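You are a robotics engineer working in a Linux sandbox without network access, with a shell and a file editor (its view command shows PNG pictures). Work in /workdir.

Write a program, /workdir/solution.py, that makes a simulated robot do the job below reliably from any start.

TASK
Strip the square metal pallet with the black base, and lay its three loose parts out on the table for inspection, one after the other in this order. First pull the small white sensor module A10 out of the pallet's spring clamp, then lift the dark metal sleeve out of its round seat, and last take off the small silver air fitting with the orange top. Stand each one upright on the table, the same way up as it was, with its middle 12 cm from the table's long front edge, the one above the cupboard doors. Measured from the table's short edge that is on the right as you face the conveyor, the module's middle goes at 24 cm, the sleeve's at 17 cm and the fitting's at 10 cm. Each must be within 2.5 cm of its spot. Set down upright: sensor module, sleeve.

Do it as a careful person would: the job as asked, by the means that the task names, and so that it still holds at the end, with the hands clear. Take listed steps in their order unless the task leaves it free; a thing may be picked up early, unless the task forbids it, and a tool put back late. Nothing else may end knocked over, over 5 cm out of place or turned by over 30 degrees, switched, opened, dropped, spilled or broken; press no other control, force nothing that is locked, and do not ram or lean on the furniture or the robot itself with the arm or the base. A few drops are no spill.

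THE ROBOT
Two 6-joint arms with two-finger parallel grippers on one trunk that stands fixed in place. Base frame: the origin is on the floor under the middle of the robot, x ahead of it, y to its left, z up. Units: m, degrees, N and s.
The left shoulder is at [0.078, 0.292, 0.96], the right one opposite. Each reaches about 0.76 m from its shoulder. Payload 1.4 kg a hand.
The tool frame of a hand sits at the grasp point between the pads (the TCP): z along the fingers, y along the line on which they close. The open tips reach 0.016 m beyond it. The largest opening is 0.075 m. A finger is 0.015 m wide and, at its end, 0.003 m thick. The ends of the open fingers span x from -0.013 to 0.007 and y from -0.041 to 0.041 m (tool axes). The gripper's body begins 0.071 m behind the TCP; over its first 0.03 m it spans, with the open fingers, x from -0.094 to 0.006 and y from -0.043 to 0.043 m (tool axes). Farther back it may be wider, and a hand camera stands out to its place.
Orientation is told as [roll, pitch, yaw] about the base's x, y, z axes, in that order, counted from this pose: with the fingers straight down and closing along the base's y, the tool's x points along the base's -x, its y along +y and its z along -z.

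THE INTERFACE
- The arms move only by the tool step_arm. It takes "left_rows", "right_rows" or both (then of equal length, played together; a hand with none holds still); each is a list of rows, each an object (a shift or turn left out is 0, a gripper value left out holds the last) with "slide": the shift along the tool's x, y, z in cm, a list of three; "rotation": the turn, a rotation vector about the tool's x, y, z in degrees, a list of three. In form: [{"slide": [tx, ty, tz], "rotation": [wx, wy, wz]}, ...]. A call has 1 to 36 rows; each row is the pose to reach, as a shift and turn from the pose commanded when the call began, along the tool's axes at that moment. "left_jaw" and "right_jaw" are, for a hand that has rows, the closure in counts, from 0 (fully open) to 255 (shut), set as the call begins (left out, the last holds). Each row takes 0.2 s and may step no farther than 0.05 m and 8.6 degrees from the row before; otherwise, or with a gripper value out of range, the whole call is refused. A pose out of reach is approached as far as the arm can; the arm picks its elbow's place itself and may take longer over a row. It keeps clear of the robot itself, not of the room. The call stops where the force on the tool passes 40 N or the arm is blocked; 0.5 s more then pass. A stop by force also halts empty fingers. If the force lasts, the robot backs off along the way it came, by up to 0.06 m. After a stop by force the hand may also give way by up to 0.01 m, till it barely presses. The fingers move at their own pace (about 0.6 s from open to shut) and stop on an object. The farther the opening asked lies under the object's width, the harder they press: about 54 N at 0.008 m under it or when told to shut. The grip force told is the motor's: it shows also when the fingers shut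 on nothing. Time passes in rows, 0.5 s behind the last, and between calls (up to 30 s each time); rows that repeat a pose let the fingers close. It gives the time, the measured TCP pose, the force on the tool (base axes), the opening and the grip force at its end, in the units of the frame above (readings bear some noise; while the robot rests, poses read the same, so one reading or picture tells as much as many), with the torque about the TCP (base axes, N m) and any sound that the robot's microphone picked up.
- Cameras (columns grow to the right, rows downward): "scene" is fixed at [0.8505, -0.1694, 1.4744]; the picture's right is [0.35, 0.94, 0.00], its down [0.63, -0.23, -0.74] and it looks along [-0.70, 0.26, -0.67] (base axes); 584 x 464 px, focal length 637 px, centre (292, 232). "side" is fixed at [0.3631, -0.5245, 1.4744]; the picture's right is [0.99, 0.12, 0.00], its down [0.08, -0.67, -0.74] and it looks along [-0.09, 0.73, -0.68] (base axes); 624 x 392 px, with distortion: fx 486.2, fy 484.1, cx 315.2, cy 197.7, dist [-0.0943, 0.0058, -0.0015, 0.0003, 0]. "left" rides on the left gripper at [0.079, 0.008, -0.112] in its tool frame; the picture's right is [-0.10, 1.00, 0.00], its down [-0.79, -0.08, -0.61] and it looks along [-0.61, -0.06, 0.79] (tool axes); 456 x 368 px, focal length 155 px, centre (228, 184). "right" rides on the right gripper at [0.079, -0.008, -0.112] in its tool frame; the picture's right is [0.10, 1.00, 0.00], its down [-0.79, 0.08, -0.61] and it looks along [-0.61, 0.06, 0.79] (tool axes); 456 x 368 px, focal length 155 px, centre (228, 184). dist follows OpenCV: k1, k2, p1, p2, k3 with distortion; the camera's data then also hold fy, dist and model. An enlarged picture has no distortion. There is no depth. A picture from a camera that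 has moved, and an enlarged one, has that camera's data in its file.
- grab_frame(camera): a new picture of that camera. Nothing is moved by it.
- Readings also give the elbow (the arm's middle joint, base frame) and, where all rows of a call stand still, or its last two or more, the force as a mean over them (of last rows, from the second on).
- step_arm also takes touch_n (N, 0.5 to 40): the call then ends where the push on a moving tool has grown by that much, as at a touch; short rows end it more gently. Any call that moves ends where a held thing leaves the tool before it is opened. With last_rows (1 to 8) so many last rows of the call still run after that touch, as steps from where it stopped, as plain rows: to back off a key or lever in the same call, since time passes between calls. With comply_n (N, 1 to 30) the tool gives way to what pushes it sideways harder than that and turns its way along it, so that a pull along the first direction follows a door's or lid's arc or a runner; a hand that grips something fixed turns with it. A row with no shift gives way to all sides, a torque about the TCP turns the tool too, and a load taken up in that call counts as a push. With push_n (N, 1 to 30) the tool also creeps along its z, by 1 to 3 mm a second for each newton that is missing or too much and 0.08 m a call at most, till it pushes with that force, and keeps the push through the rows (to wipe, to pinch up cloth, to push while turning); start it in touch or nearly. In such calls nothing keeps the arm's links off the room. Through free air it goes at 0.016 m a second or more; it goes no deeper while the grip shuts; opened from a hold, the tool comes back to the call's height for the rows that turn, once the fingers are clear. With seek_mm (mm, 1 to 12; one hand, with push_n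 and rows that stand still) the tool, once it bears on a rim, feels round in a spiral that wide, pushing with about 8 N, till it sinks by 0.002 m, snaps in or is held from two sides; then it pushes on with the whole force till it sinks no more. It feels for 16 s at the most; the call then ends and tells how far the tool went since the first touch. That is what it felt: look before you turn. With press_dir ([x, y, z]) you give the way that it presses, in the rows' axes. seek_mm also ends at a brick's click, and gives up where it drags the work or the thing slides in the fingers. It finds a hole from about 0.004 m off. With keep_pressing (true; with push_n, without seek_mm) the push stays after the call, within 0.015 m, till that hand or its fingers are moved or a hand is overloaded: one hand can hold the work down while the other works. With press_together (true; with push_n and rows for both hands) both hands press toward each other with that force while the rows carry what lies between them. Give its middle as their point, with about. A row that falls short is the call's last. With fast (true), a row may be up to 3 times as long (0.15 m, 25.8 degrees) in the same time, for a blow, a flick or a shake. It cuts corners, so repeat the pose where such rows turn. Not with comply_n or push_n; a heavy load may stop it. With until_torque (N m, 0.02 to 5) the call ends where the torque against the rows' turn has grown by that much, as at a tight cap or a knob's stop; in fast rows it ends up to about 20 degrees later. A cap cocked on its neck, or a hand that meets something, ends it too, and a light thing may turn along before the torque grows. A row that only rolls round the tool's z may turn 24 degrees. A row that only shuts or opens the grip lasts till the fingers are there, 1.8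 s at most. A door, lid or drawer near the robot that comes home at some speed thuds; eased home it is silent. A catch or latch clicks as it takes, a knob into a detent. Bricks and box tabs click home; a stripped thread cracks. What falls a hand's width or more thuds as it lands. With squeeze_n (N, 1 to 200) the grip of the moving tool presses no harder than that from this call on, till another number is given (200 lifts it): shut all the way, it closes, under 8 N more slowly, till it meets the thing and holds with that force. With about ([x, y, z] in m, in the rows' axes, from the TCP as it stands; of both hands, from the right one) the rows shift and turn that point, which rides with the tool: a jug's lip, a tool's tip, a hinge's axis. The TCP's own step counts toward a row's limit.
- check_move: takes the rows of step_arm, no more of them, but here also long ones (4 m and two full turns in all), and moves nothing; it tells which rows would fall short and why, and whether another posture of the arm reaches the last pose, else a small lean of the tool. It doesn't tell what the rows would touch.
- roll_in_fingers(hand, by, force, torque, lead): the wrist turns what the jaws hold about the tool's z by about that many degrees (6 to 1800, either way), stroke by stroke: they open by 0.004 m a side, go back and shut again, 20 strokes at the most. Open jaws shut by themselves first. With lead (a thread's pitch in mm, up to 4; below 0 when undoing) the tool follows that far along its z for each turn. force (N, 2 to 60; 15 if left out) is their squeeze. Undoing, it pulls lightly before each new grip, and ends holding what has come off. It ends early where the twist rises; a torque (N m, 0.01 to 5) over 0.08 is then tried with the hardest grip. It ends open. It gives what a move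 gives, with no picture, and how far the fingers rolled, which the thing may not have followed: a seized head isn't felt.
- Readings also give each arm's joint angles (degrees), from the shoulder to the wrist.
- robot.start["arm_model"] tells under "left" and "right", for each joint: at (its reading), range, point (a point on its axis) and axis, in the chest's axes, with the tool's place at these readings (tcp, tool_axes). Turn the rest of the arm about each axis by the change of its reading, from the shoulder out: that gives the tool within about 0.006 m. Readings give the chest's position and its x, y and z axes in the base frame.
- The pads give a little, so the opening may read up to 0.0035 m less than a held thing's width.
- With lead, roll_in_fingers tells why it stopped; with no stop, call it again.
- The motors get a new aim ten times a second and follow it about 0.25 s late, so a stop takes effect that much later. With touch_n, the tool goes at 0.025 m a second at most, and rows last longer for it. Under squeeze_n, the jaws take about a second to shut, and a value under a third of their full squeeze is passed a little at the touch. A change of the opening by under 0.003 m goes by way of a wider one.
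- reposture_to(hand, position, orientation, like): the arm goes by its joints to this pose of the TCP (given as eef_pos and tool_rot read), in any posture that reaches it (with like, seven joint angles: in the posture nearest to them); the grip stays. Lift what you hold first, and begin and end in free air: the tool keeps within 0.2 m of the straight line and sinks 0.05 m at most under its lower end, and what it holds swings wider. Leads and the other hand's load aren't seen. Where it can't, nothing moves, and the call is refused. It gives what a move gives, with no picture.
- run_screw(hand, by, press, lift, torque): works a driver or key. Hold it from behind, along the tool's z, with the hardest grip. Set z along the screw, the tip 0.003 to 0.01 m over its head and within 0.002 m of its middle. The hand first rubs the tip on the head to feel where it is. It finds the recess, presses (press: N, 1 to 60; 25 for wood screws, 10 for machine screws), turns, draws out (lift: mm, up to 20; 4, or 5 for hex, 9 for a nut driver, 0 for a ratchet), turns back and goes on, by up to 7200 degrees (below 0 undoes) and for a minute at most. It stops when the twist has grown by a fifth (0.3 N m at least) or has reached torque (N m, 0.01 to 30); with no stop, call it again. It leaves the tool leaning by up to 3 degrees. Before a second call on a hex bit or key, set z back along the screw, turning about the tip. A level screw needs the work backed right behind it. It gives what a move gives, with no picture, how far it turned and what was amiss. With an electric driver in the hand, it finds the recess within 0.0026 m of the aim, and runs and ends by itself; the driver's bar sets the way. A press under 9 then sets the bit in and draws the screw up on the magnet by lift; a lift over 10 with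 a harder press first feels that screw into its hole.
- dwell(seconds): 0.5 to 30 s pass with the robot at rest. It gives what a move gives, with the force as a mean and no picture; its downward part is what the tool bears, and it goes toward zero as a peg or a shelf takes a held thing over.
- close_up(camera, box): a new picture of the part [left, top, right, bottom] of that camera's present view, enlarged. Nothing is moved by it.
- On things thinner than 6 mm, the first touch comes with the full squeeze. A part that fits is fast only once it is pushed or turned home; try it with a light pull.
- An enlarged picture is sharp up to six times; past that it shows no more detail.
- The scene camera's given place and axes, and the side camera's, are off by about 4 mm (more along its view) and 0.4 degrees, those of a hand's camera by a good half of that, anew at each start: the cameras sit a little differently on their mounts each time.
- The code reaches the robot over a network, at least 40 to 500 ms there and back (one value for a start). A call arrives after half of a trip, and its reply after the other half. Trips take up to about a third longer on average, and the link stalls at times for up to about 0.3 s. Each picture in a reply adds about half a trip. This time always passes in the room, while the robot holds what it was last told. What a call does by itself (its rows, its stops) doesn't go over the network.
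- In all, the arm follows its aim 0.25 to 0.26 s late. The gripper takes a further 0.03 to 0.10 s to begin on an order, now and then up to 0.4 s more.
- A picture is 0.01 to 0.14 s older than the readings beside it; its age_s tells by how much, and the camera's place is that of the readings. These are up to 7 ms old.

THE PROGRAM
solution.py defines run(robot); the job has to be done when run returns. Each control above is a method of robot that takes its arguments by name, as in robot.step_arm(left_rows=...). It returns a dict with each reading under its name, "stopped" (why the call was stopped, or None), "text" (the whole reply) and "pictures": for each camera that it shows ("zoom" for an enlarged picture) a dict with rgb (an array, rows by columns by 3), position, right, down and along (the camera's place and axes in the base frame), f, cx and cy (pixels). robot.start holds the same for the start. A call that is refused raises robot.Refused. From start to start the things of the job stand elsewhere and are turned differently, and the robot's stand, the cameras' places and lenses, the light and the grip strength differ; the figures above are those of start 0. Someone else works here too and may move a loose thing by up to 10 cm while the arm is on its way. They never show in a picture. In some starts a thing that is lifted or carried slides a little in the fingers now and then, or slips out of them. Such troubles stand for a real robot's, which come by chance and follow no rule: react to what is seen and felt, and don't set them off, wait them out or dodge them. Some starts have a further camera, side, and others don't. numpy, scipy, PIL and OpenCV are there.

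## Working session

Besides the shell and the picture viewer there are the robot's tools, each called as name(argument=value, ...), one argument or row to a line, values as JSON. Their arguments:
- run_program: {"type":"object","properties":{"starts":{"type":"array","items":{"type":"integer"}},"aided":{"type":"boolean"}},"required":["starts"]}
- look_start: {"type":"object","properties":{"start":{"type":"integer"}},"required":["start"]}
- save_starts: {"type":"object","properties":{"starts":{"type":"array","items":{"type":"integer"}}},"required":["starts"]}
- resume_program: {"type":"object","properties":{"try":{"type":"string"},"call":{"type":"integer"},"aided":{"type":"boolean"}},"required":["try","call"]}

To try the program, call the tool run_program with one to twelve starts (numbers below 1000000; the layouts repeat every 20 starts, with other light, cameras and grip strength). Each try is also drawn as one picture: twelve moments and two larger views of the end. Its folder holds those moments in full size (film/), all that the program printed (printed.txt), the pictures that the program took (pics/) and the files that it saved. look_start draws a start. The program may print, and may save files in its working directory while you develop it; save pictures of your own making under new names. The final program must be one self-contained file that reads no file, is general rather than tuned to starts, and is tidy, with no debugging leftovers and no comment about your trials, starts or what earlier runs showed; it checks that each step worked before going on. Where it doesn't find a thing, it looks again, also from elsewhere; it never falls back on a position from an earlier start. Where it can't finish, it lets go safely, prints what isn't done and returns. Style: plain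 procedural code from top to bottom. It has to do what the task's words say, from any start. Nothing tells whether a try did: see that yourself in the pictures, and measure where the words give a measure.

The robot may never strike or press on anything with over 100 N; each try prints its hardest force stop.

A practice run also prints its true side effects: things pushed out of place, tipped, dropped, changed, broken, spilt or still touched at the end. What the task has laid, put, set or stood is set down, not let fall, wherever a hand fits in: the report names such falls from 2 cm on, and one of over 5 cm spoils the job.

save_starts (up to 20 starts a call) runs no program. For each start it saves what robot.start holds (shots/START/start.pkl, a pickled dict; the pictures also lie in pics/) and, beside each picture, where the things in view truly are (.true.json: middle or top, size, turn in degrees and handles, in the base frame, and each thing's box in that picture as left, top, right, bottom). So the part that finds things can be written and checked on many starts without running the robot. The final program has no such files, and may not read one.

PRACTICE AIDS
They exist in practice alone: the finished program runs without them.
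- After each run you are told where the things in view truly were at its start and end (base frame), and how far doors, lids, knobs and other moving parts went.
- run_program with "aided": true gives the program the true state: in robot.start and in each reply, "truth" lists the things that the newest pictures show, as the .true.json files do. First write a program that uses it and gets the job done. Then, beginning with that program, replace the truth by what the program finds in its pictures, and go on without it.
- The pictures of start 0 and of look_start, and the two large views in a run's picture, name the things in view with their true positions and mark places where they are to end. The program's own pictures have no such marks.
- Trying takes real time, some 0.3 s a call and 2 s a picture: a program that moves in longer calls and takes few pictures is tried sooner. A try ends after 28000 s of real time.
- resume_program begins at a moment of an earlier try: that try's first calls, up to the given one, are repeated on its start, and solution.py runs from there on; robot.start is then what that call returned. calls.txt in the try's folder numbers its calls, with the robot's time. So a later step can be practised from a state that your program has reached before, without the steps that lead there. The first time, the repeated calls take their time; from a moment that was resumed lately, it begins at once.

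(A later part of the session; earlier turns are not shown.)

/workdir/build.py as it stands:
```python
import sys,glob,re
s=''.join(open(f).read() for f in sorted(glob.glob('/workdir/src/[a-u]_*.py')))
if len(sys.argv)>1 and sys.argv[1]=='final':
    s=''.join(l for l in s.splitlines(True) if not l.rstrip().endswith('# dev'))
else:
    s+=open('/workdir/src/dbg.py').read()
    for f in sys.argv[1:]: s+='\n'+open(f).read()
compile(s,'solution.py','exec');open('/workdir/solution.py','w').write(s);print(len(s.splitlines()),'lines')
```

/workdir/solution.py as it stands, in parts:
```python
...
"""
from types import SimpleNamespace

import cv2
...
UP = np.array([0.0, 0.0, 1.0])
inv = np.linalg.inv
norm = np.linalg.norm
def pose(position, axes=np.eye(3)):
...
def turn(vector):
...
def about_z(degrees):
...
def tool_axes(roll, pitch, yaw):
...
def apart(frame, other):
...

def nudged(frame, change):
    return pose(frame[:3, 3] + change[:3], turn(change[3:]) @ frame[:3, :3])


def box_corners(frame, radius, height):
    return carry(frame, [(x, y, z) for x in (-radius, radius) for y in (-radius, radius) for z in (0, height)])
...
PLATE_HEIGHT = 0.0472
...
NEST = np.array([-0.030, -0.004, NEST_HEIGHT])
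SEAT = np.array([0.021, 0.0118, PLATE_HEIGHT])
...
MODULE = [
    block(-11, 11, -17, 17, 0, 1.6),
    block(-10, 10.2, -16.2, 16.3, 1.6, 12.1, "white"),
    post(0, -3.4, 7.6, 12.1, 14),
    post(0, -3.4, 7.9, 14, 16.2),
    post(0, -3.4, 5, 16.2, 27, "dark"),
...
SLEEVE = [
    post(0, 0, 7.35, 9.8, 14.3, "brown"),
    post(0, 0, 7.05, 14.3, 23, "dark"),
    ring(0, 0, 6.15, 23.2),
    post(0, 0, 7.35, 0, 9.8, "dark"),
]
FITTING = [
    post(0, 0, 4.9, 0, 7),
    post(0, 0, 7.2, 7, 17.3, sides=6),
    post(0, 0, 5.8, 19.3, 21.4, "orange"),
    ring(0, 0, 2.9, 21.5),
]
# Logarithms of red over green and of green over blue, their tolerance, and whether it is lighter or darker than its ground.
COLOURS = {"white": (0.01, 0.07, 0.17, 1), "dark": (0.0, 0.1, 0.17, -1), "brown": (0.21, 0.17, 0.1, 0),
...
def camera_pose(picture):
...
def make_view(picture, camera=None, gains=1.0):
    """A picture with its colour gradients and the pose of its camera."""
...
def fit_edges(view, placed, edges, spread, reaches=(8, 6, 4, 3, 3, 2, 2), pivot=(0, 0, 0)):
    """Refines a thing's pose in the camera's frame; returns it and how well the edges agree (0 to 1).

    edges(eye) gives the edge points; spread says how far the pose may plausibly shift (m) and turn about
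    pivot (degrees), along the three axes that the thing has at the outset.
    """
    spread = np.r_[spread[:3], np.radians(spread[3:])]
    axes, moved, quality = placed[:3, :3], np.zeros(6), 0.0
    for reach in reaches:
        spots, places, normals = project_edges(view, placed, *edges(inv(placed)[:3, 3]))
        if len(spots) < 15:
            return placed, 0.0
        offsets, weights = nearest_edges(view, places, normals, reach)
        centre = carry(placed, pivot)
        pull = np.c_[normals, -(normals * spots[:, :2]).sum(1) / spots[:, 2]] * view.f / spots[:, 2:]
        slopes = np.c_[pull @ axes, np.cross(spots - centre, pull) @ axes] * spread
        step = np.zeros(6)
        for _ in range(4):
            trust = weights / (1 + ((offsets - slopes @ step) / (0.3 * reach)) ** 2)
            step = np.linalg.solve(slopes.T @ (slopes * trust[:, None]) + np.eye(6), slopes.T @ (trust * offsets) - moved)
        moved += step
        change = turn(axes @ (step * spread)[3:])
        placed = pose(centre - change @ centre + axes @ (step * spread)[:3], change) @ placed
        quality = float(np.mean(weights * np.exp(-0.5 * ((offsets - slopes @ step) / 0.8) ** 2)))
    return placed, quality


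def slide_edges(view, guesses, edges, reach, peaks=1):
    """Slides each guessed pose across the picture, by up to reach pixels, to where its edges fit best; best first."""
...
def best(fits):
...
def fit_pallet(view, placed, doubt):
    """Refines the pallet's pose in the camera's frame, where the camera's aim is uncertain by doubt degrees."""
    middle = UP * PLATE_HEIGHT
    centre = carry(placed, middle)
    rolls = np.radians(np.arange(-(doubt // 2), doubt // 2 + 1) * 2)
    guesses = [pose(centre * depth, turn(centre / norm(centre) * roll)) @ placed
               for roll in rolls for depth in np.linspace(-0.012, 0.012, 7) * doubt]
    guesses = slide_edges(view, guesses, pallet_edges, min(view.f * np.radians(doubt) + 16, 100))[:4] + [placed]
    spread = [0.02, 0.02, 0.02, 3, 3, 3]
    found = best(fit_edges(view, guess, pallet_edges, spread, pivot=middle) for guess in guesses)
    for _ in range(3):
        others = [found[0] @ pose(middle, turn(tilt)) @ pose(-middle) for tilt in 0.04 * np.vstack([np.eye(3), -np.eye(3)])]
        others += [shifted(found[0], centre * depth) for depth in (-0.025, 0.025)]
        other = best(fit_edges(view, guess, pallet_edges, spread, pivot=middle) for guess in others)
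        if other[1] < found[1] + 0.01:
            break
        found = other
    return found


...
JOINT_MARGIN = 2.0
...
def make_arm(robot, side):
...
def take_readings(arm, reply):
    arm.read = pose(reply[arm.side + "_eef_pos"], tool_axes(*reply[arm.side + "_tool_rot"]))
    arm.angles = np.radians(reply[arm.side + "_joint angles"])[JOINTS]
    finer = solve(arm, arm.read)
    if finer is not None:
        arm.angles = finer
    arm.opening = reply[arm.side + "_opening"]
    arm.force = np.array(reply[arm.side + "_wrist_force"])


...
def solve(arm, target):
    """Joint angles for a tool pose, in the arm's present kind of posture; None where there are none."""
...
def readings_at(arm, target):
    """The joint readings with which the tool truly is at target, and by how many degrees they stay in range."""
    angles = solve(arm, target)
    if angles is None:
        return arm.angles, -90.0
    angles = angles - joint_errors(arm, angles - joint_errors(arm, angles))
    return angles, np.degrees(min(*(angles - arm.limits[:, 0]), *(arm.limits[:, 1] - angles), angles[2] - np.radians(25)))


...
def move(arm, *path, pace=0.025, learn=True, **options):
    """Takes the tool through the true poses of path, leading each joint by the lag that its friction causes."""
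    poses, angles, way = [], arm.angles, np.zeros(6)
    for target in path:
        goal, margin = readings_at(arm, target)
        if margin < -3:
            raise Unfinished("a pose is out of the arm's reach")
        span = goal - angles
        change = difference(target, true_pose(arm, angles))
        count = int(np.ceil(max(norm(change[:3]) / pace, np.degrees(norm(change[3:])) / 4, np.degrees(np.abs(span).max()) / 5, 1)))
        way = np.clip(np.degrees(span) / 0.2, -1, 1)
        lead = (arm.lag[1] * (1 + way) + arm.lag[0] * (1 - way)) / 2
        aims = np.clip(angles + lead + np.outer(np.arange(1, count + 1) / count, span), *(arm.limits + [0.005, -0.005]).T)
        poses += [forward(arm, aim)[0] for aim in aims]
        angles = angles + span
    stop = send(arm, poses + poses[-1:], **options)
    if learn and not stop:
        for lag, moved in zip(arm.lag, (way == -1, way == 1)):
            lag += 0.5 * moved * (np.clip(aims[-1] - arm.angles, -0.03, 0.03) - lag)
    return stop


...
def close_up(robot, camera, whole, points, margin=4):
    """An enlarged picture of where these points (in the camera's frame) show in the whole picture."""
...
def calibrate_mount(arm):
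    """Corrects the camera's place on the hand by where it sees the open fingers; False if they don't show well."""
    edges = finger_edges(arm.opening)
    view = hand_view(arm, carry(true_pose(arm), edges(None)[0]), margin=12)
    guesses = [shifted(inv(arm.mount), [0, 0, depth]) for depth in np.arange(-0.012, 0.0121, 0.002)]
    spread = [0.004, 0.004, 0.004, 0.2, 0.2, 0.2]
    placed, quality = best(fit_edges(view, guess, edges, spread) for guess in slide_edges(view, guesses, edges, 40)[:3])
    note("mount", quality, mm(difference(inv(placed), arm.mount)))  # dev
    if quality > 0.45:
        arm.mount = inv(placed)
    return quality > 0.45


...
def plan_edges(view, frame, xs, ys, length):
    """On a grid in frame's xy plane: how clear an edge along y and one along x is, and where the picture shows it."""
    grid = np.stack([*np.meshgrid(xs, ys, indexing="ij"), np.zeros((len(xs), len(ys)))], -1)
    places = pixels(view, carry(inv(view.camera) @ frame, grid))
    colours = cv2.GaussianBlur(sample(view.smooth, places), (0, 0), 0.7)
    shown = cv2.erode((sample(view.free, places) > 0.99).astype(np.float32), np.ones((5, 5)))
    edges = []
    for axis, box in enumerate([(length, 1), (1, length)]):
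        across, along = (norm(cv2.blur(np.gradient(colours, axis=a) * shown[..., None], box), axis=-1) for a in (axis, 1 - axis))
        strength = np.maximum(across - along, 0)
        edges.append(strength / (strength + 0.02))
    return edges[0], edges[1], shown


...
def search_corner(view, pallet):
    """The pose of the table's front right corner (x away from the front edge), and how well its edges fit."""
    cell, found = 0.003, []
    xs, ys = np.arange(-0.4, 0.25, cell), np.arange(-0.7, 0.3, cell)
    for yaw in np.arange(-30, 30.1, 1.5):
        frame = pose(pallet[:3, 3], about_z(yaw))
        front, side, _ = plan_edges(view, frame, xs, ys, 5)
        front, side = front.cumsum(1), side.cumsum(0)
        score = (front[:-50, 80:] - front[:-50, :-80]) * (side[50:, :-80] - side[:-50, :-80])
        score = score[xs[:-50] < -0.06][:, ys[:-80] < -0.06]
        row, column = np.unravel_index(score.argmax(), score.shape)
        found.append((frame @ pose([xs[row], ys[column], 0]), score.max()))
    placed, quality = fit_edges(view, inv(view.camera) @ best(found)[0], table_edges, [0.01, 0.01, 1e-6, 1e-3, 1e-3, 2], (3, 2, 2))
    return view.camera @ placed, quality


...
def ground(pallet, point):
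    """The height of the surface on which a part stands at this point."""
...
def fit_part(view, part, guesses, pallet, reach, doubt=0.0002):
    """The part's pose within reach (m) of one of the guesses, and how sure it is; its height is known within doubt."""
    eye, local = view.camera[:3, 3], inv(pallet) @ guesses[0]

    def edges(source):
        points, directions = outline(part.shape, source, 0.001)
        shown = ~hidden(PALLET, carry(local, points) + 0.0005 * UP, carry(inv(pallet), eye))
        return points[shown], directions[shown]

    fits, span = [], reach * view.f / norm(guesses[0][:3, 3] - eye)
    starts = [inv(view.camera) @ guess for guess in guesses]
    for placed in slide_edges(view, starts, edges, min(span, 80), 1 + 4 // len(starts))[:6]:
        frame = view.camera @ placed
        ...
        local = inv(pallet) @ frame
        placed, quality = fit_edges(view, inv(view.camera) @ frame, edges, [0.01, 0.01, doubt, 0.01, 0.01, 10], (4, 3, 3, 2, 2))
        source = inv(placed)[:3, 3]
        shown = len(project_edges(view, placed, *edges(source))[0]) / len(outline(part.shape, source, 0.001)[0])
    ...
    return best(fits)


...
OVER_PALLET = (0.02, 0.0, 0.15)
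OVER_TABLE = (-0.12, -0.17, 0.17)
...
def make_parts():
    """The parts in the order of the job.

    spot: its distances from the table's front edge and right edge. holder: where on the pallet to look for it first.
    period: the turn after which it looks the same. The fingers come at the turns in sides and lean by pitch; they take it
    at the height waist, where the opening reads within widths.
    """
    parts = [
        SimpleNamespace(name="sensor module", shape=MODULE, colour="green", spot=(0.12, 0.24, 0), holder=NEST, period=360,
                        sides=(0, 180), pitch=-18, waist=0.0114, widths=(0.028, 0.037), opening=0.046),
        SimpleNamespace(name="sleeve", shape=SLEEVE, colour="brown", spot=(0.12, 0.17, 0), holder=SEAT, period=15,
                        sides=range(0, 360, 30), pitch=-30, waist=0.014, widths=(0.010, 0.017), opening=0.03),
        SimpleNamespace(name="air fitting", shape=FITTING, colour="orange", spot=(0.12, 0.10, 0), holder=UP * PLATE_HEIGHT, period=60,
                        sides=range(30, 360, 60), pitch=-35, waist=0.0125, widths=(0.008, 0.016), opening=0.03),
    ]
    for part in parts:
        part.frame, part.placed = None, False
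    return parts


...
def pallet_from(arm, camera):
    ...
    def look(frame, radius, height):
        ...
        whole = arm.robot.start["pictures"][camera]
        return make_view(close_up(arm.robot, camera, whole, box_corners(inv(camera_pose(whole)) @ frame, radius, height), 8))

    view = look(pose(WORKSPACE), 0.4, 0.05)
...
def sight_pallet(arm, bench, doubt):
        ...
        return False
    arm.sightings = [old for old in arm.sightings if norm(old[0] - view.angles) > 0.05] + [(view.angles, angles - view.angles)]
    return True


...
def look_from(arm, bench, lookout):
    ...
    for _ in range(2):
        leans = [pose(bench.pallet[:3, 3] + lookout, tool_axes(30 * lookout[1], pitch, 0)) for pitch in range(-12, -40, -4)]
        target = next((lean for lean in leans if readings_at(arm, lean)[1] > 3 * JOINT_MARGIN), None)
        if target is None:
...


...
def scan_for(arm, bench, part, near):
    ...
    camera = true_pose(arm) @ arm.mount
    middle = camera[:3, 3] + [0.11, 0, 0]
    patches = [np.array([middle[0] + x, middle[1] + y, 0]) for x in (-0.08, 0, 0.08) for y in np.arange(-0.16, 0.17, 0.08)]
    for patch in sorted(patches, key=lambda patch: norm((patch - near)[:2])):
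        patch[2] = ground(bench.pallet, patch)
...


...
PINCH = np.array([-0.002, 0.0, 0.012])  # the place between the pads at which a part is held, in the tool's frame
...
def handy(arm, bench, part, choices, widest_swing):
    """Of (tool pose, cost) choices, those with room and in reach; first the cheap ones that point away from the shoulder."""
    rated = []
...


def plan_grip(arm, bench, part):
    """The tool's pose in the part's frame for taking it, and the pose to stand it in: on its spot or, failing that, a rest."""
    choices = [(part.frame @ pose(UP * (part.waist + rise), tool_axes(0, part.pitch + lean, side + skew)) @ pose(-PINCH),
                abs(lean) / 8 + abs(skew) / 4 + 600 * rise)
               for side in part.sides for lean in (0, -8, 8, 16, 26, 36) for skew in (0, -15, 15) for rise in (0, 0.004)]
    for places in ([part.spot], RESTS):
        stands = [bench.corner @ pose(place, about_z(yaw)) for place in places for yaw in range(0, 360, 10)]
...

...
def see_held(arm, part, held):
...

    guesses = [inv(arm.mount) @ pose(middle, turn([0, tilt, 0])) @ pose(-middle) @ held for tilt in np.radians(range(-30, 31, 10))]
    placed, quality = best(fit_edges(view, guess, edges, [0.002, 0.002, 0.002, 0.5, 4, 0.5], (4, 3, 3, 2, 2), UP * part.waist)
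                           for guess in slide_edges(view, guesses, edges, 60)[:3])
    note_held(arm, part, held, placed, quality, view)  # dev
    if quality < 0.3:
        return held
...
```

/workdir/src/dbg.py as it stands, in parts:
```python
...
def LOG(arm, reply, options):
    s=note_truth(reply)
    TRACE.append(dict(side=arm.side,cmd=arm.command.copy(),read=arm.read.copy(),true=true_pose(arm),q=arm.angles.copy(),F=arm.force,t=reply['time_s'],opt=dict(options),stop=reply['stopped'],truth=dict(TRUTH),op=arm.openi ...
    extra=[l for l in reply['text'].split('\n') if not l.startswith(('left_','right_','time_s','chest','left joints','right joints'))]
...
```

run_program(
  starts=[0,2,5],
  aided=true,
)

```text
start 0: the program ran to its end; ended at 233 s after 141 calls; force stops 0; side effects: none; picture: runs/016_start0/film.png
truly, at the start (base frame, m): sensor module middle [0.43, 0.146, 0.872], turned -90.0 degrees; machine table front strip top [0.418, 0.9, 0.8], turned -90.0 degrees; worn lens sleeve middle [0.481, 0.162, 0.858], turned -90.0 degrees; air fitting middle [0.51, 0.2, 0.857], turned -90.0 degrees; nest jaw middle [0.44, 0.115, 0.852], slid to 0.0004 (shut 0.0, open 0.006); workpiece pallet middle [0.46, 0.15, 0.835], turned -90.0 degrees; start button middle [0.592, -0.075, 0.853], slid to -0.0 (shut 0.0, open 0.003); timer dial middle [0.594, 0.02, 0.859], turned to -60.0 degrees (shut -60.0, open 60.0); curing box middle [0.665, -0.025, 0.828], turned -90.0 degrees; emergency stop button middle [0.61, 0.328, 0.881], slid to 0.0 (shut 0.0, open 0.007); curing box lid middle [0.699, -0.025, 0.884], turned to -0.0 degrees (shut 0.0, open 105.0); feed button middle [0.594, 0.395, 0.855], slid to -0.0 (shut 0.0, open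 0.003); green pass box middle [0.63, 0.225, 0.817], turned -88.0 degrees; red reject box middle [0.634, 0.125, 0.817], turned -93.0 degrees; curing box cord middle [0.721, -0.152, 0.823]; return button middle [0.594, 0.448, 0.855], slid to -0.0 (shut 0.0, open 0.003)
truly, at the end (base frame, m): sensor module middle [0.412, 0.024, 0.814], turned -130.0 degrees; machine table front strip top [0.418, 0.9, 0.8], turned -90.0 degrees; worn lens sleeve middle [0.411, -0.045, 0.811], turned -122.0 degrees; air fitting middle [0.411, -0.118, 0.81], turned -111.0 degrees; nest jaw middle [0.44, 0.115, 0.852], slid to -0.0 (shut 0.0, open 0.006); workpiece pallet middle [0.46, 0.15, 0.835], turned -90.0 degrees; timer dial middle [0.594, 0.02, 0.859], turned to -60.0 degrees (shut -60.0, open 60.0); start button middle [0.592, -0.075, 0.853], slid to -0.0 (shut 0.0, open 0.003); curing box middle [0.665, -0.025, 0.828], turned -90.0 degrees; red reject box middle [0.634, 0.125, 0.817], turned -93.0 degrees; curing box lid middle [0.699, -0.025, 0.884], turned to -0.0 degrees (shut 0.0, open 105.0); green pass box middle [0.63, 0.225, 0.817], turned -88.0 degrees; curing box cord middle [0.721, -0.152, 0.823]; emergency stop button middle [0.61, 0.328, 0.881], slid to 0.0 (shut 0.0, open 0.007)
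truly, parts that move: nest jaw slides from 0 (shut) to 6 (open) mm: 0.4 at the start, -0 to 0.6 on the way, -0 at the end; start button slides from 0 (shut) to 3 (open) mm: -0 at the start, -0 to -0 on the way, -0 at the end; timer dial turns from -60 (shut) to 60 (open) degrees: -60 at the start, -60 to -60 on the way, -60 at the end; emergency stop button slides from 0 (shut) to 7 (open) mm: 0 at the start, 0 to 0 on the way, 0 at the end; curing box lid turns from 0 (shut) to 105 (open) degrees: -0 at the start, -0 to -0 on the way, -0 at the end; feed button slides from 0 (shut) to 3 (open) mm: -0 at the start, -0 to -0 on the way, -0 at the end; return button slides from 0 (shut) to 3 (open) mm: -0 at the start, -0 to -0 on the way, -0 at the end; test button slides from 0 (shut) to 3 (open) mm: -0 at the start, -0 to -0 on the way, -0 at the end
All three parts stand on their spots.

start 2: the program ran to its end; ended at 109 s after 117 calls; force stops 0; side effects: module tipped; sensor module was let fall 4 cm into its place; picture: runs/016_start2/film.png
truly, at the start (base frame, m): sensor module middle [0.38, 0.096, 0.872], turned -90.0 degrees; machine table front strip top [0.368, 0.85, 0.8], turned -90.0 degrees; worn lens sleeve middle [0.431, 0.112, 0.858], turned -90.0 degrees; air fitting middle [0.46, 0.15, 0.857], turned -90.0 degrees; nest jaw middle [0.39, 0.065, 0.852], slid to 0.0004 (shut 0.0, open 0.006); workpiece pallet middle [0.41, 0.1, 0.835], turned -90.0 degrees; emergency stop button middle [0.56, 0.278, 0.881], slid to 0.0 (shut 0.0, open 0.007); start button middle [0.542, -0.125, 0.853], slid to -0.0 (shut 0.0, open 0.003); timer dial middle [0.544, -0.03, 0.859], turned to -60.0 degrees (shut -60.0, open 60.0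); feed button middle [0.544, 0.345, 0.855], slid to -0.0 (shut 0.0, open 0.003); green pass box middle [0.58, 0.175, 0.817], turned -88.0 degrees; red reject box middle [0.584, 0.075, 0.817], turned -93.0 degrees; return button middle [0.544, 0.398, 0.855], slid to -0.0 (shut 0.0, open 0.003); main switch middle [0.65, 0.278, 0.862], turned to 90.0 degrees (shut 0.0, open 90.0); curing box middle [0.615, -0.075, 0.828], turned -90.0 degrees; nest switch middle [0.595, 0.4, 0.861], turned to 0.0 degrees (shut 0.0, open 90.0)
truly, at the end (base frame, m): sensor module middle [0.386, 0.094, 0.877], turned -161.0 degrees; machine table front strip top [0.368, 0.85, 0.8], turned -90.0 degrees; worn lens sleeve middle [0.431, 0.112, 0.858], turned -90.0 degrees; air fitting middle [0.46, 0.15, 0.857], turned -90.0 degrees; nest jaw middle [0.39, 0.065, 0.852], slid to -0.0 (shut 0.0, open 0.006); workpiece pallet middle [0.41, 0.1, 0.835], turned -90.0 degrees; timer dial middle [0.544, -0.03, 0.859], turned to -60.0 degrees (shut -60.0, open 60.0); start button middle [0.542, -0.125, 0.853], slid to -0.0 (shut 0.0, open 0.003); curing box middle [0.615, -0.075, 0.828], turned -90.0 degrees; red reject box middle [0.584, 0.075, 0.817], turned -93.0 degrees; curing box lid middle [0.649, -0.075, 0.884], turned to -0.0 degrees (shut 0.0, open 105.0); green pass box middle [0.58, 0.175, 0.817], turned -88.0 degrees; curing box cord middle [0.671, -0.202, 0.823]; emergency stop button middle [0.56, 0.278, 0.881], slid to 0.0 (shut 0.0, open 0.007); curing box plug middle [0.71, -0.215, 0.856], turned -90.0 degrees; feed button middle [0.544, 0.345, 0.855], slid to -0.0 (shut 0.0, open 0.003)
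truly, parts that move: nest jaw slides from 0 (shut) to 6 (open) mm: 0.4 at the start, -0 to 0.6 on the way, -0 at the end; emergency stop button slides from 0 (shut) to 7 (open) mm: 0 at the start, 0 to 0 on the way, 0 at the end; start button slides from 0 (shut) to 3 (open) mm: -0 at the start, -0 to -0 on the way, -0 at the end; timer dial turns from -60 (shut) to 60 (open) degrees: -60 at the start, -60 to -60 on the way, -60 at the end; feed button slides from 0 (shut) to 3 (open) mm: -0 at the start, -0 to -0 on the way, -0 at the end; return button slides from 0 (shut) to 3 (open) mm: -0 at the start, -0 to -0 on the way, -0 at the end; main switch turns from 0 (shut) to 90 (open) degrees: 90 at the start, 90 to 90 on the way, 90 at the end; nest switch turns from 0 (shut) to 90 (open) degrees: 0 at the start, 0 to 0 on the way, 0 at the end
Stopped: the sensor module was not found standing anywhere. Not done: sensor module, sleeve, air fitting

start 5: the program ran to its end; ended at 176 s after 180 calls; force stops 0; side effects: fitting tipped; picture: runs/016_start5/film.png
truly, at the start (base frame, m): sensor module middle [0.38, 0.096, 0.872], turned -90.0 degrees; worn lens sleeve middle [0.431, 0.112, 0.858], turned -90.0 degrees; air fitting middle [0.46, 0.15, 0.857], turned -90.0 degrees; nest jaw middle [0.39, 0.065, 0.852], slid to 0.0004 (shut 0.0, open 0.006); workpiece pallet middle [0.41, 0.1, 0.835], turned -90.0 degrees; start button middle [0.542, -0.125, 0.853], slid to -0.0 (shut 0.0, open 0.003); timer dial middle [0.544, -0.03, 0.859], turned to -60.0 degrees (shut -60.0, open 60.0); emergency stop button middle [0.56, 0.278, 0.881], slid to 0.0 (shut 0.0, open 0.007); curing box middle [0.615, -0.075, 0.828], turned -90.0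 degrees; green pass box middle [0.58, 0.175, 0.817], turned -88.0 degrees; curing box lid middle [0.649, -0.075, 0.884], turned to -0.0 degrees (shut 0.0, open 105.0); feed button middle [0.544, 0.345, 0.855], slid to -0.0 (shut 0.0, open 0.003); red reject box middle [0.584, 0.075, 0.817], turned -93.0 degrees; return button middle [0.544, 0.398, 0.855], slid to -0.0 (shut 0.0, open 0.003); curing box cord middle [0.671, -0.202, 0.823]; main switch middle [0.65, 0.278, 0.862], turned to 90.0 degrees (shut 0.0, open 90.0)
truly, at the end (base frame, m): sensor module middle [0.361, -0.033, 0.814], turned -140.0 degrees; worn lens sleeve middle [0.362, -0.104, 0.811], turned -112.0 degrees; air fitting middle [0.475, 0.138, 0.853], turned -118.0 degrees; nest jaw middle [0.39, 0.065, 0.852], slid to -0.0 (shut 0.0, open 0.006); workpiece pallet middle [0.41, 0.1, 0.835], turned -90.0 degrees; timer dial middle [0.544, -0.03, 0.859], turned to -60.0 degrees (shut -60.0, open 60.0); start button middle [0.542, -0.125, 0.853], slid to -0.0 (shut 0.0, open 0.003); curing box middle [0.615, -0.075, 0.828], turned -90.0 degrees; red reject box middle [0.584, 0.075, 0.817], turned -93.0 degrees; curing box lid middle [0.649, -0.075, 0.884], turned to -0.0 degrees (shut 0.0, open 105.0); green pass box middle [0.58, 0.175, 0.817], turned -88.0 degrees; curing box cord middle [0.671, -0.202, 0.823]; emergency stop button middle [0.56, 0.278, 0.881], slid to 0.0 (shut 0.0, open 0.007); curing box plug middle [0.71, -0.215, 0.856], turned -90.0 degrees; feed button middle [0.544, 0.345, 0.855], slid to -0.0 (shut 0.0, open 0.003); main switch middle [0.65, 0.278, 0.862], turned to 90.0 degrees (shut 0.0, open 90.0)
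truly, parts that move: nest jaw slides from 0 (shut) to 6 (open) mm: 0.4 at the start, -0 to 0.6 on the way, -0 at the end; start button slides from 0 (shut) to 3 (open) mm: -0 at the start, -0 to -0 on the way, -0 at the end; timer dial turns from -60 (shut) to 60 (open) degrees: -60 at the start, -60 to -60 on the way, -60 at the end; emergency stop button slides from 0 (shut) to 7 (open) mm: 0 at the start, 0 to 0 on the way, 0 at the end; curing box lid turns from 0 (shut) to 105 (open) degrees: -0 at the start, -0 to -0 on the way, -0 at the end; feed button slides from 0 (shut) to 3 (open) mm: -0 at the start, -0 to -0 on the way, -0 at the end; return button slides from 0 (shut) to 3 (open) mm: -0 at the start, -0 to -0 on the way, -0 at the end; main switch turns from 0 (shut) to 90 (open) degrees: 90 at the start, 90 to 90 on the way, 90 at the end
Stopped: the air fitting was not found standing anywhere. Not done: air fitting
```

```bash
cd /workdir; python build.py final; python -m pyflakes solution.py 2>&1 | head; python - <<'E'
import ast,re,collections
s=open('solution.py').read();t=ast.parse(s)
loads=collections.Counter(n.id for n in ast.walk(t) if isinstance(n,ast.Name) and isinstance(n.ctx,ast.Load))
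for n in t.body:
    names=[n.name] if isinstance(n,(ast.FunctionDef,ast.ClassDef)) else [x.id for x in getattr(n,'targets',[]) if isinstance(x,ast.Name)]
    for x in names:
        if not loads[x]: print('unused global',x)
import builtins
glob={n.name for n in t.body if isinstance(n,(ast.FunctionDef,ast.ClassDef))}|{x.id for n in t.body for x in getattr(n,'targets',[]) if isinstance(x,ast.Name)}|{'np','cv2','Rotation','SimpleNamespace'}|set(dir(builtins))
for f in t.body:
    if isinstance(f,ast.FunctionDef):
        st={n.id for n in ast.walk(f) if isinstance(n,ast.Name) and isinstance(n.ctx,ast.Store)}|{a.arg for a in ast.walk(f) if isinstance(a,ast.arg)}|{g.name for g in ast.walk(f) if isinstance(g,(ast.FunctionDef,ast.ExceptHandler)) and g is not f}
        ld={n.id for n in ast.walk(f) if isinstance(n,ast.Name) and isinstance(n.ctx,ast.Load)}
        if st-ld-{'_'}: print(f.name,'unused',st-ld-{'_'})
        if ld-st-glob: print(f.name,'undefined',ld-st-glob)
        if st&(glob-set(dir(builtins))): print(f.name,'shadows',st&glob)
attrs=collections.Counter(n.attr for n in ast.walk(t) if isinstance(n,ast.Attribute) and isinstance(n.ctx,ast.Load))
for n in ast.walk(t):
    if isinstance(n,ast.Attribute) and isinstance(n.ctx,ast.Store) and not attrs[n.attr]: print('attr unused',n.attr)
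    if isinstance(n,ast.Call) and getattr(n.func,'id','')=='SimpleNamespace':
        for k in n.keywords:
            if not attrs[k.arg]: print('field unused',k.arg)
print([ (i+1,len(l)) for i,l in enumerate(s.splitlines()) if len(l)>120])
E
tail -50 solution.py; ls runs/015_start60; head -c 1500 runs/015_start60/calls.txt
```

```text
1051 lines
python3.13: No module named pyflakes
unused global nudged
unused global run
finger_edges unused {'eye'}
table_edges unused {'eye'}
attr unused force
[(145, 124), (279, 122), (326, 124), (443, 122), (477, 131), (480, 122), (552, 129), (602, 131), (654, 128), (702, 122), (706, 122), (710, 134), (729, 125), (762, 127), (783, 124), (819, 123), (871, 125), (884, 127), (885, 121), (887, 121), (954, 131), (955, 126)]

ATTEMPTS = 6
NEAR_ENOUGH = 0.018


def lay_out(arm, bench, part):
    """Brings the part to its spot, trying again until it is seen to stand there."""
    for attempt in range(ATTEMPTS + 1):
        find_part(arm, bench, part)
        part.placed = part.placed and apart(part.frame, bench.corner @ pose(part.spot)) < NEAR_ENOUGH
        if part.placed or attempt == ATTEMPTS:
            break
        for other in bench.parts:
            if other is not part and apart(expected(bench, other), part.frame) < 0.1:
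                look_for(arm, bench, other)
        grip, stand = plan_grip(arm, bench, part)
        held = take(arm, bench, part, grip)
        part.placed = held is not None and set_down(arm, bench, part, held, stand)
        if part.placed:
            survey_table(arm, bench)
    if not part.placed:
        raise Unfinished(f"the {part.name} could not be stood on its spot")


def get_ready(arm, idle, bench):
    """Takes the idle arm out of the way and finds the pallet, the camera's place on the hand and the table's corner."""
    if move(idle, pose(PARKED[idle.side], tool_axes(0, 0, 0))):
        raise Unfinished("the idle arm could not be moved out of the way")
    bench.pallet = find_pallet(arm)
    for place in OVERVIEWS[1:]:
        if calibrate_mount(arm) or move(arm, pose(place, tool_axes(0, -14, 0))):
            break
    if not any(look_from(arm, bench, lookout) for lookout in LOOKOUTS):
        raise Unfinished("the hand's camera does not see the pallet")
    survey_table(arm, bench)


def run(robot):
    arm, idle = make_arm(robot, "left"), make_arm(robot, "right")
    bench = SimpleNamespace(pallet=None, corner=None, parts=make_parts())
    try:
        get_ready(arm, idle, bench)
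        for part in bench.parts:
            lay_out(arm, bench, part)
        for part in bench.parts[:-1]:
            lay_out(arm, bench, part)
        print("All three parts stand on their spots.")
    except (Unfinished, robot.Refused) as trouble:
        print(f"Stopped: {trouble}. Not done:", ", ".join(part.name for part in bench.parts if not part.placed))
        let_go(arm, bench)
calls.txt
data.pkl
film
film.png
log.txt
pics
printed.txt
solution.py
trace.pkl
1 3.4 s step_arm
2 7.3 s step_arm
3 7.5 s close_up
4 10.1 s close_up
5 11.2 s close_up
6 13.8 s close_up
7 15.2 s close_up
8 20.8 s step_arm
9 21.0 s close_up
10 25.8 s step_arm
11 26.0 s close_up
12 27.5 s close_up
13 31.3 s step_arm
14 31.5 s close_up
15 33.0 s close_up
16 33.7 s close_up
17 34.2 s close_up
18 34.6 s close_up
19 35.2 s close_up
20 37.7 s step_arm
21 37.9 s close_up
22 39.3 s close_up
23 41.2 s step_arm
24 42.3 s step_arm
25 43.3 s step_arm
26 44.4 s step_arm
27 44.6 s close_up
28 46.7 s step_arm
29 47.8 s step_arm
30 48.9 s step_arm
31 49.9 s step_arm
32 51.0 s step_arm
33 52.1 s step_arm
34 54.4 s step_arm
35 56.0 s step_arm
36 57.5 s step_arm
37 61.2 s step_arm
38 61.3 s close_up
39 62.9 s step_arm
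40 63.7 s step_arm
41 64.6 s step_arm
42 65.5 s step_arm
43 66.3 s step_arm
44 67.2 s step_arm
45 68.1 s step_arm
46 69.0 s step_arm
47 69.8 s step_arm
48 71.5 s step_arm
49 73.2 s step_arm
50 76.6 s step_arm
51 76.8 s close_up
52 78.3 s close_up
53 80.2 s step_arm
54 80.3 s close_up
55 81.9 s close_up
56 85.8 s step_arm
57 85.9 s close_up
58 87.5 s close_up
59 87.9 s close_up
60 91.1 s step_arm
61 91.2 s close_up
62 92.6 s close_up
63 94.4 s step_arm
64 95.5 s step_arm
65 95.6 s close_up
66 97.6 s step_arm
67 98.7 s step_arm
68 100.7 s step_arm
69 102.4 s step_arm
70 103.9 s step_arm
71 107.5 s step_arm
72 107.7 s close_up
73 109.4 s step_arm
74 110.3 s step_arm
75 111.2 s step_arm
76 112.0 s step_arm
77 112.9 s step_arm
78 113.8 s step_arm
79 114.6 s step_arm
```

```bash
cd /workdir; cat > t24.py <<'E'
import pickle,numpy as np,types,time
exec(open('solution.py').read())
st=pickle.load(open('shots/0/start.pkl','rb'))
robot=types.SimpleNamespace(start=st)
arm=make_arm(robot,'left')
for yawp in (0,15,-15):
  for py in (0.25,0.2,0.15,0.1,0.05,0.0,-0.05):
    row=[]
    for px in (0.31,0.36,0.41,0.46,0.51,0.56):
        P=pose([px,py,0.8],about_z(yawp))
        bench=SimpleNamespace(pallet=P,corner=P@pose([-0.17,-0.37,0]),parts=make_parts())
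        for p,w in zip(bench.parts,(NEST,SEAT,[0.05,0.05,PLATE_HEIGHT])): p.frame=P@pose(w)
        s=''
        for lookout in (OVER_PALLET,OVER_TABLE):
            leans=[pose(P[:3,3]+lookout,tool_axes(30*lookout[1],pitch,0)) for pitch in range(-12,-40,-4)]
            s+='L' if any(readings_at(arm,l)[1]>3*JOINT_MARGIN for l in leans) else '-'
        for p in bench.parts:
            try:
                g,stand=plan_grip(arm,bench,p); s+='o' if apart(stand,bench.corner@pose(p.spot))<1e-3 else 'r'
                p.frame=stand
            except Unfinished: s+='x'
        row.append(s)
    print(yawp,py,*row,flush=True)
E
timeout 560 python t24.py
```

```text
0 0.25 LLooo LLooo LLooo LLooo LLooo LLooo
0 0.2 LLooo LLooo LLooo LLooo LLooo LLooo
0 0.15 LLooo LLooo LLooo LLooo LLooo LLooo
0 0.1 LLooo LLooo LLooo LLooo LLooo LLoor
0 0.05 LLooo LLooo LLooo LLooo LLoor L-rrr
0 0.0 LLooo LLooo LLooo L-oor L-rrr --rrr
0 -0.05 L-oor L-oor L-oor L-rrr --rrr --xrr
15 0.25 LLooo LLooo LLooo LLooo LLooo LLooo
15 0.2 LLooo LLooo LLooo LLooo LLooo LLooo
15 0.15 LLooo LLooo LLooo LLooo LLooo LLoor
15 0.1 LLooo LLooo LLooo LLooo LLoor LLrrr
15 0.05 LLooo LLooo LLooo LLoor LLrrr L-rrr
15 0.0 LLooo LLoor LLoor L-rrr L-rrr --xrr
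15 -0.05 L-oor L-orr L-rrr L-rrr --xrr --xrr
-15 0.25 LLooo LLooo LLooo LLooo LLooo LLooo
-15 0.2 LLooo LLooo LLooo LLooo LLooo LLooo
-15 0.15 LLooo LLooo LLooo LLooo LLooo LLooo
-15 0.1 LLooo LLooo LLooo LLooo LLooo LLooo
-15 0.05 LLooo LLooo LLooo LLooo LLooo L-ooo
-15 0.0 LLooo LLooo LLooo L-ooo L-ooo --ror
-15 -0.05 L-ooo L-ooo L-ooo L-oor --rrr --xxr
```

```bash
cd /workdir; python - <<'E'
import glob
files={p:open(p).read() for p in glob.glob('src/[a-u]_*.py')}
def rep(a,b):
    hits=[p for p,s in files.items() if a in s]
    assert len(hits)==1 and files[hits[0]].count(a)==1,(a,hits)
    files[hits[0]]=files[hits[0]].replace(a,b)
rep('''def nudged(frame, change):
    return pose(frame[:3, 3] + change[:3], turn(change[3:]) @ frame[:3, :3])


''','')
rep('''    arm.force = np.array(reply[arm.side + "_wrist_force"])
''','')
rep('''# Logarithms of red over green and of green over blue, their tolerance, and whether it is lighter or darker than its ground.''',
    '''# Logarithms of red over green and of green over blue, their tolerance, and if it is lighter or darker than its ground.''')
rep('''            step = np.linalg.solve(slopes.T @ (slopes * trust[:, None]) + np.eye(6), slopes.T @ (trust * offsets) - moved)
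''','''            weighted = slopes.T * trust
            step = np.linalg.solve(weighted @ slopes + np.eye(6), weighted @ offsets - moved)
''')
rep('''        others = [found[0] @ pose(middle, turn(tilt)) @ pose(-middle) for tilt in 0.04 * np.vstack([np.eye(3), -np.eye(3)])]
''','''        tilts = 0.04 * np.vstack([np.eye(3), -np.eye(3)])
        others = [found[0] @ pose(middle, turn(tilt)) @ pose(-middle) for tilt in tilts]
''')
rep('''    return angles, np.degrees(min(*(angles - arm.limits[:, 0]), *(arm.limits[:, 1] - angles), angles[2] - np.radians(25)))
''','''    margins = np.r_[angles - arm.limits[:, 0], arm.limits[:, 1] - angles, angles[2] - np.radians(25)]
    return angles, np.degrees(margins.min())
''')
rep('''        count = int(np.ceil(max(norm(change[:3]) / pace, np.degrees(norm(change[3:])) / 4, np.degrees(np.abs(span).max()) / 5, 1)))
''','''        turning = np.degrees(max(norm(change[3:]) / 4, np.abs(span).max() / 5))
        count = int(np.ceil(max(norm(change[:3]) / pace, turning, 1)))
''')
rep('''        aims = np.clip(angles + lead + np.outer(np.arange(1, count + 1) / count, span), *(arm.limits + [0.005, -0.005]).T)
''','''        aims = angles + lead + np.outer(np.arange(1, count + 1) / count, span)
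        aims = np.clip(aims, *(arm.limits + [0.005, -0.005]).T)
''')
rep('''    placed, quality = best(fit_edges(view, guess, edges, spread) for guess in slide_edges(view, guesses, edges, 40)[:3])
''','''    guesses = slide_edges(view, guesses, edges, 40)[:3]
    placed, quality = best(fit_edges(view, guess, edges, spread) for guess in guesses)
''')
rep('''        across, along = (norm(cv2.blur(np.gradient(colours, axis=a) * shown[..., None], box), axis=-1) for a in (axis, 1 - axis))
''','''        across, along = (norm(cv2.blur(np.gradient(colours, axis=way) * shown[..., None], box), axis=-1)
                         for way in (axis, 1 - axis))
''')
rep('''    placed, quality = fit_edges(view, inv(view.camera) @ best(found)[0], table_edges, [0.01, 0.01, 1e-6, 1e-3, 1e-3, 2], (3, 2, 2))
''','''    spread = [0.01, 0.01, 1e-6, 1e-3, 1e-3, 2]
    placed, quality = fit_edges(view, inv(view.camera) @ best(found)[0], table_edges, spread, (3, 2, 2))
''')
rep('''        placed, quality = fit_edges(view, inv(view.camera) @ frame, edges, [0.01, 0.01, doubt, 0.01, 0.01, 10], (4, 3, 3, 2, 2))
''','''        spread = [0.01, 0.01, doubt, 0.01, 0.01, 10]
        placed, quality = fit_edges(view, inv(view.camera) @ frame, edges, spread, (4, 3, 3, 2, 2))
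''')
rep('''    spot: its distances from the table's front edge and right edge. holder: where on the pallet to look for it first.
    period: the turn after which it looks the same. The fingers come at the turns in sides and lean by pitch; they take it
    at the height waist, where the opening reads within widths.
''','''    spot: its distances from the table's front edge and right edge. holder: where on the pallet to look for it first.
    period: the turn after which it looks the same. The fingers come at the turns in sides, lean by pitch and are
    opened to opening; they take it at the height waist, where it is as wide as widths says.
''')
rep('''        SimpleNamespace(name="sensor module", shape=MODULE, colour="green", spot=(0.12, 0.24, 0), holder=NEST, period=360,
                        sides=(0, 180), pitch=-18, waist=0.0114, widths=(0.028, 0.037), opening=0.046),
        SimpleNamespace(name="sleeve", shape=SLEEVE, colour="brown", spot=(0.12, 0.17, 0), holder=SEAT, period=15,
                        sides=range(0, 360, 30), pitch=-30, waist=0.014, widths=(0.010, 0.017), opening=0.03),
        SimpleNamespace(name="air fitting", shape=FITTING, colour="orange", spot=(0.12, 0.10, 0), holder=UP * PLATE_HEIGHT, period=60,
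                        sides=range(30, 360, 60), pitch=-35, waist=0.0125, widths=(0.008, 0.016), opening=0.03),
''','''        SimpleNamespace(name="sensor module", spot=(0.12, 0.24, 0),
                        shape=MODULE, colour="green", holder=NEST, period=360,
                        sides=(0, 180), pitch=-18, opening=0.046, waist=0.0114, widths=(0.028, 0.037)),
        SimpleNamespace(name="sleeve", spot=(0.12, 0.17, 0),
                        shape=SLEEVE, colour="brown", holder=SEAT, period=15,
                        sides=range(0, 360, 30), pitch=-30, opening=0.03, waist=0.014, widths=(0.010, 0.017)),
        SimpleNamespace(name="air fitting", spot=(0.12, 0.10, 0),
                        shape=FITTING, colour="orange", holder=UP * PLATE_HEIGHT, period=60,
                        sides=range(30, 360, 60), pitch=-35, opening=0.03, waist=0.0125, widths=(0.008, 0.016)),
''')
rep('''        return make_view(close_up(arm.robot, camera, whole, box_corners(inv(camera_pose(whole)) @ frame, radius, height), 8))
''','''        corners = box_corners(inv(camera_pose(whole)) @ frame, radius, height)
        return make_view(close_up(arm.robot, camera, whole, corners, 8))
''')
rep('''    arm.sightings = [old for old in arm.sightings if norm(old[0] - view.angles) > 0.05] + [(view.angles, angles - view.angles)]
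''','''    arm.sightings = [old for old in arm.sightings if norm(old[0] - view.angles) > 0.05]
    arm.sightings.append((view.angles, angles - view.angles))
''')
rep('''        leans = [pose(bench.pallet[:3, 3] + lookout, tool_axes(30 * lookout[1], pitch, 0)) for pitch in range(-12, -40, -4)]
''','''        place = bench.pallet[:3, 3] + lookout
        leans = [pose(place, tool_axes(30 * lookout[1], pitch, 0)) for pitch in range(-12, -40, -4)]
''')
rep('''    middle = camera[:3, 3] + [0.11, 0, 0]
    patches = [np.array([middle[0] + x, middle[1] + y, 0]) for x in (-0.08, 0, 0.08) for y in np.arange(-0.16, 0.17, 0.08)]
''','''    patches = [camera[:3, 3] + [x, y, 0] for x in (0.03, 0.11, 0.19) for y in (-0.16, -0.08, 0, 0.08, 0.16)]
''')
rep('''    """Of (tool pose, cost) choices, those with room and in reach; first the cheap ones that point away from the shoulder."""''',
    '''    """Of (tool pose, cost) choices, those with room and in reach; first cheap ones pointing away from the shoulder."""''')
rep('''    """The tool's pose in the part's frame for taking it, and the pose to stand it in: on its spot or, failing that, a rest."""
    choices = [(part.frame @ pose(UP * (part.waist + rise), tool_axes(0, part.pitch + lean, side + skew)) @ pose(-PINCH),
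                abs(lean) / 8 + abs(skew) / 4 + 600 * rise)
               for side in part.sides for lean in (0, -8, 8, 16, 26, 36) for skew in (0, -15, 15) for rise in (0, 0.004)]
''','''    """The tool's pose in the part's frame for taking it, and the pose to stand it in: on its spot, else on a rest."""
    choices = []
    for side, lean, skew, rise in product(part.sides, (0, -8, 8, 16, 26, 36), (0, -15, 15), (0, 0.004)):
        pinch = pose(UP * (part.waist + rise), tool_axes(0, part.pitch + lean, side + skew))
        choices.append((part.frame @ pinch @ pose(-PINCH), abs(lean) / 8 + abs(skew) / 4 + 600 * rise))
''')
rep('from types import SimpleNamespace\n','from itertools import product\nfrom types import SimpleNamespace\n')
rep('''    guesses = [inv(arm.mount) @ pose(middle, turn([0, tilt, 0])) @ pose(-middle) @ held for tilt in np.radians(range(-30, 31, 10))]
    placed, quality = best(fit_edges(view, guess, edges, [0.002, 0.002, 0.002, 0.5, 4, 0.5], (4, 3, 3, 2, 2), UP * part.waist)
''','''    guesses = [inv(arm.mount) @ pose(middle, turn([0, tilt, 0])) @ pose(-middle) @ held
               for tilt in np.radians(range(-30, 31, 10))]
    spread = [0.002, 0.002, 0.002, 0.5, 4, 0.5]
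    placed, quality = best(fit_edges(view, guess, edges, spread, (4, 3, 3, 2, 2), UP * part.waist)
''')
for p,s in files.items(): open(p,'w').write(s)
s=open('src/dbg.py').read().replace('F=arm.force',"F=np.array(reply[arm.side+'_wrist_force'])");open('src/dbg.py','w').write(s)
E
python build.py final; awk 'length>120{print FNR": "$0}' solution.py; sed -n '1,16p' solution.py
```

```text
1064 lines
"""Strips the pallet and stands its sensor module, sleeve and air fitting on their spots on the table.

Things are found by fitting the edges of their shapes to enlarged pictures. The left arm does the work; it corrects its
joint readings by sighting the pallet with the hand's camera, and measures the spots from the table's corner.
"""
from itertools import product
from types import SimpleNamespace

import cv2
import numpy as np
from scipy.spatial.transform import Rotation

# ---------------------------------------------------------------- poses (4 x 4 matrices, m)

TOOL_DOWN = np.diag([-1.0, 1.0, -1.0])
UP = np.array([0.0, 0.0, 1.0])
```

```bash
cd /workdir; python - <<'E'
import pickle,glob,numpy as np
for d in sorted(glob.glob('runs/0*_start*')):
    try: D=pickle.load(open(d+'/data.pkl','rb'))
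    except Exception: continue
    if d.startswith(('runs/014','runs/016')): continue
    P=[np.round((np.linalg.inv(x['pallet'])@x['frame'])[:3,3]*1000) for x in D if x.get('part')=='air fitting' and x.get('frame') is not None and x.get('q',0)>0.25 and x['tag']=='see']
    P=[p for p in P if p[1]>-150]
    if P and max(np.linalg.norm(p[:2]-[50,50]) for p in P)>10: print(d,*P)
E
```

```text
runs/013_start38 [50. 50. 47.] [21. 38. 47.] [21. 39. 48.] [20. 37. 48.]
runs/013_start39 [21. 56. 47.] [20. 56. 47.] [18. 56. 47.]
runs/013_start43 [61. -5. 47.] [61. -4. 47.] [60. -4. 47.]
runs/015_start51 [50. 50. 47.] [50. 50. 47.] [ 48. -11.  47.] [ 48. -10.  47.] [ 47. -11.  47.]
runs/015_start60 [50. 50. 47.] [50. 50. 47.] [50. 50. 48.] [ 40. -43.  47.] [ 38. -43.  47.] [ 37. -43.  47.]
```

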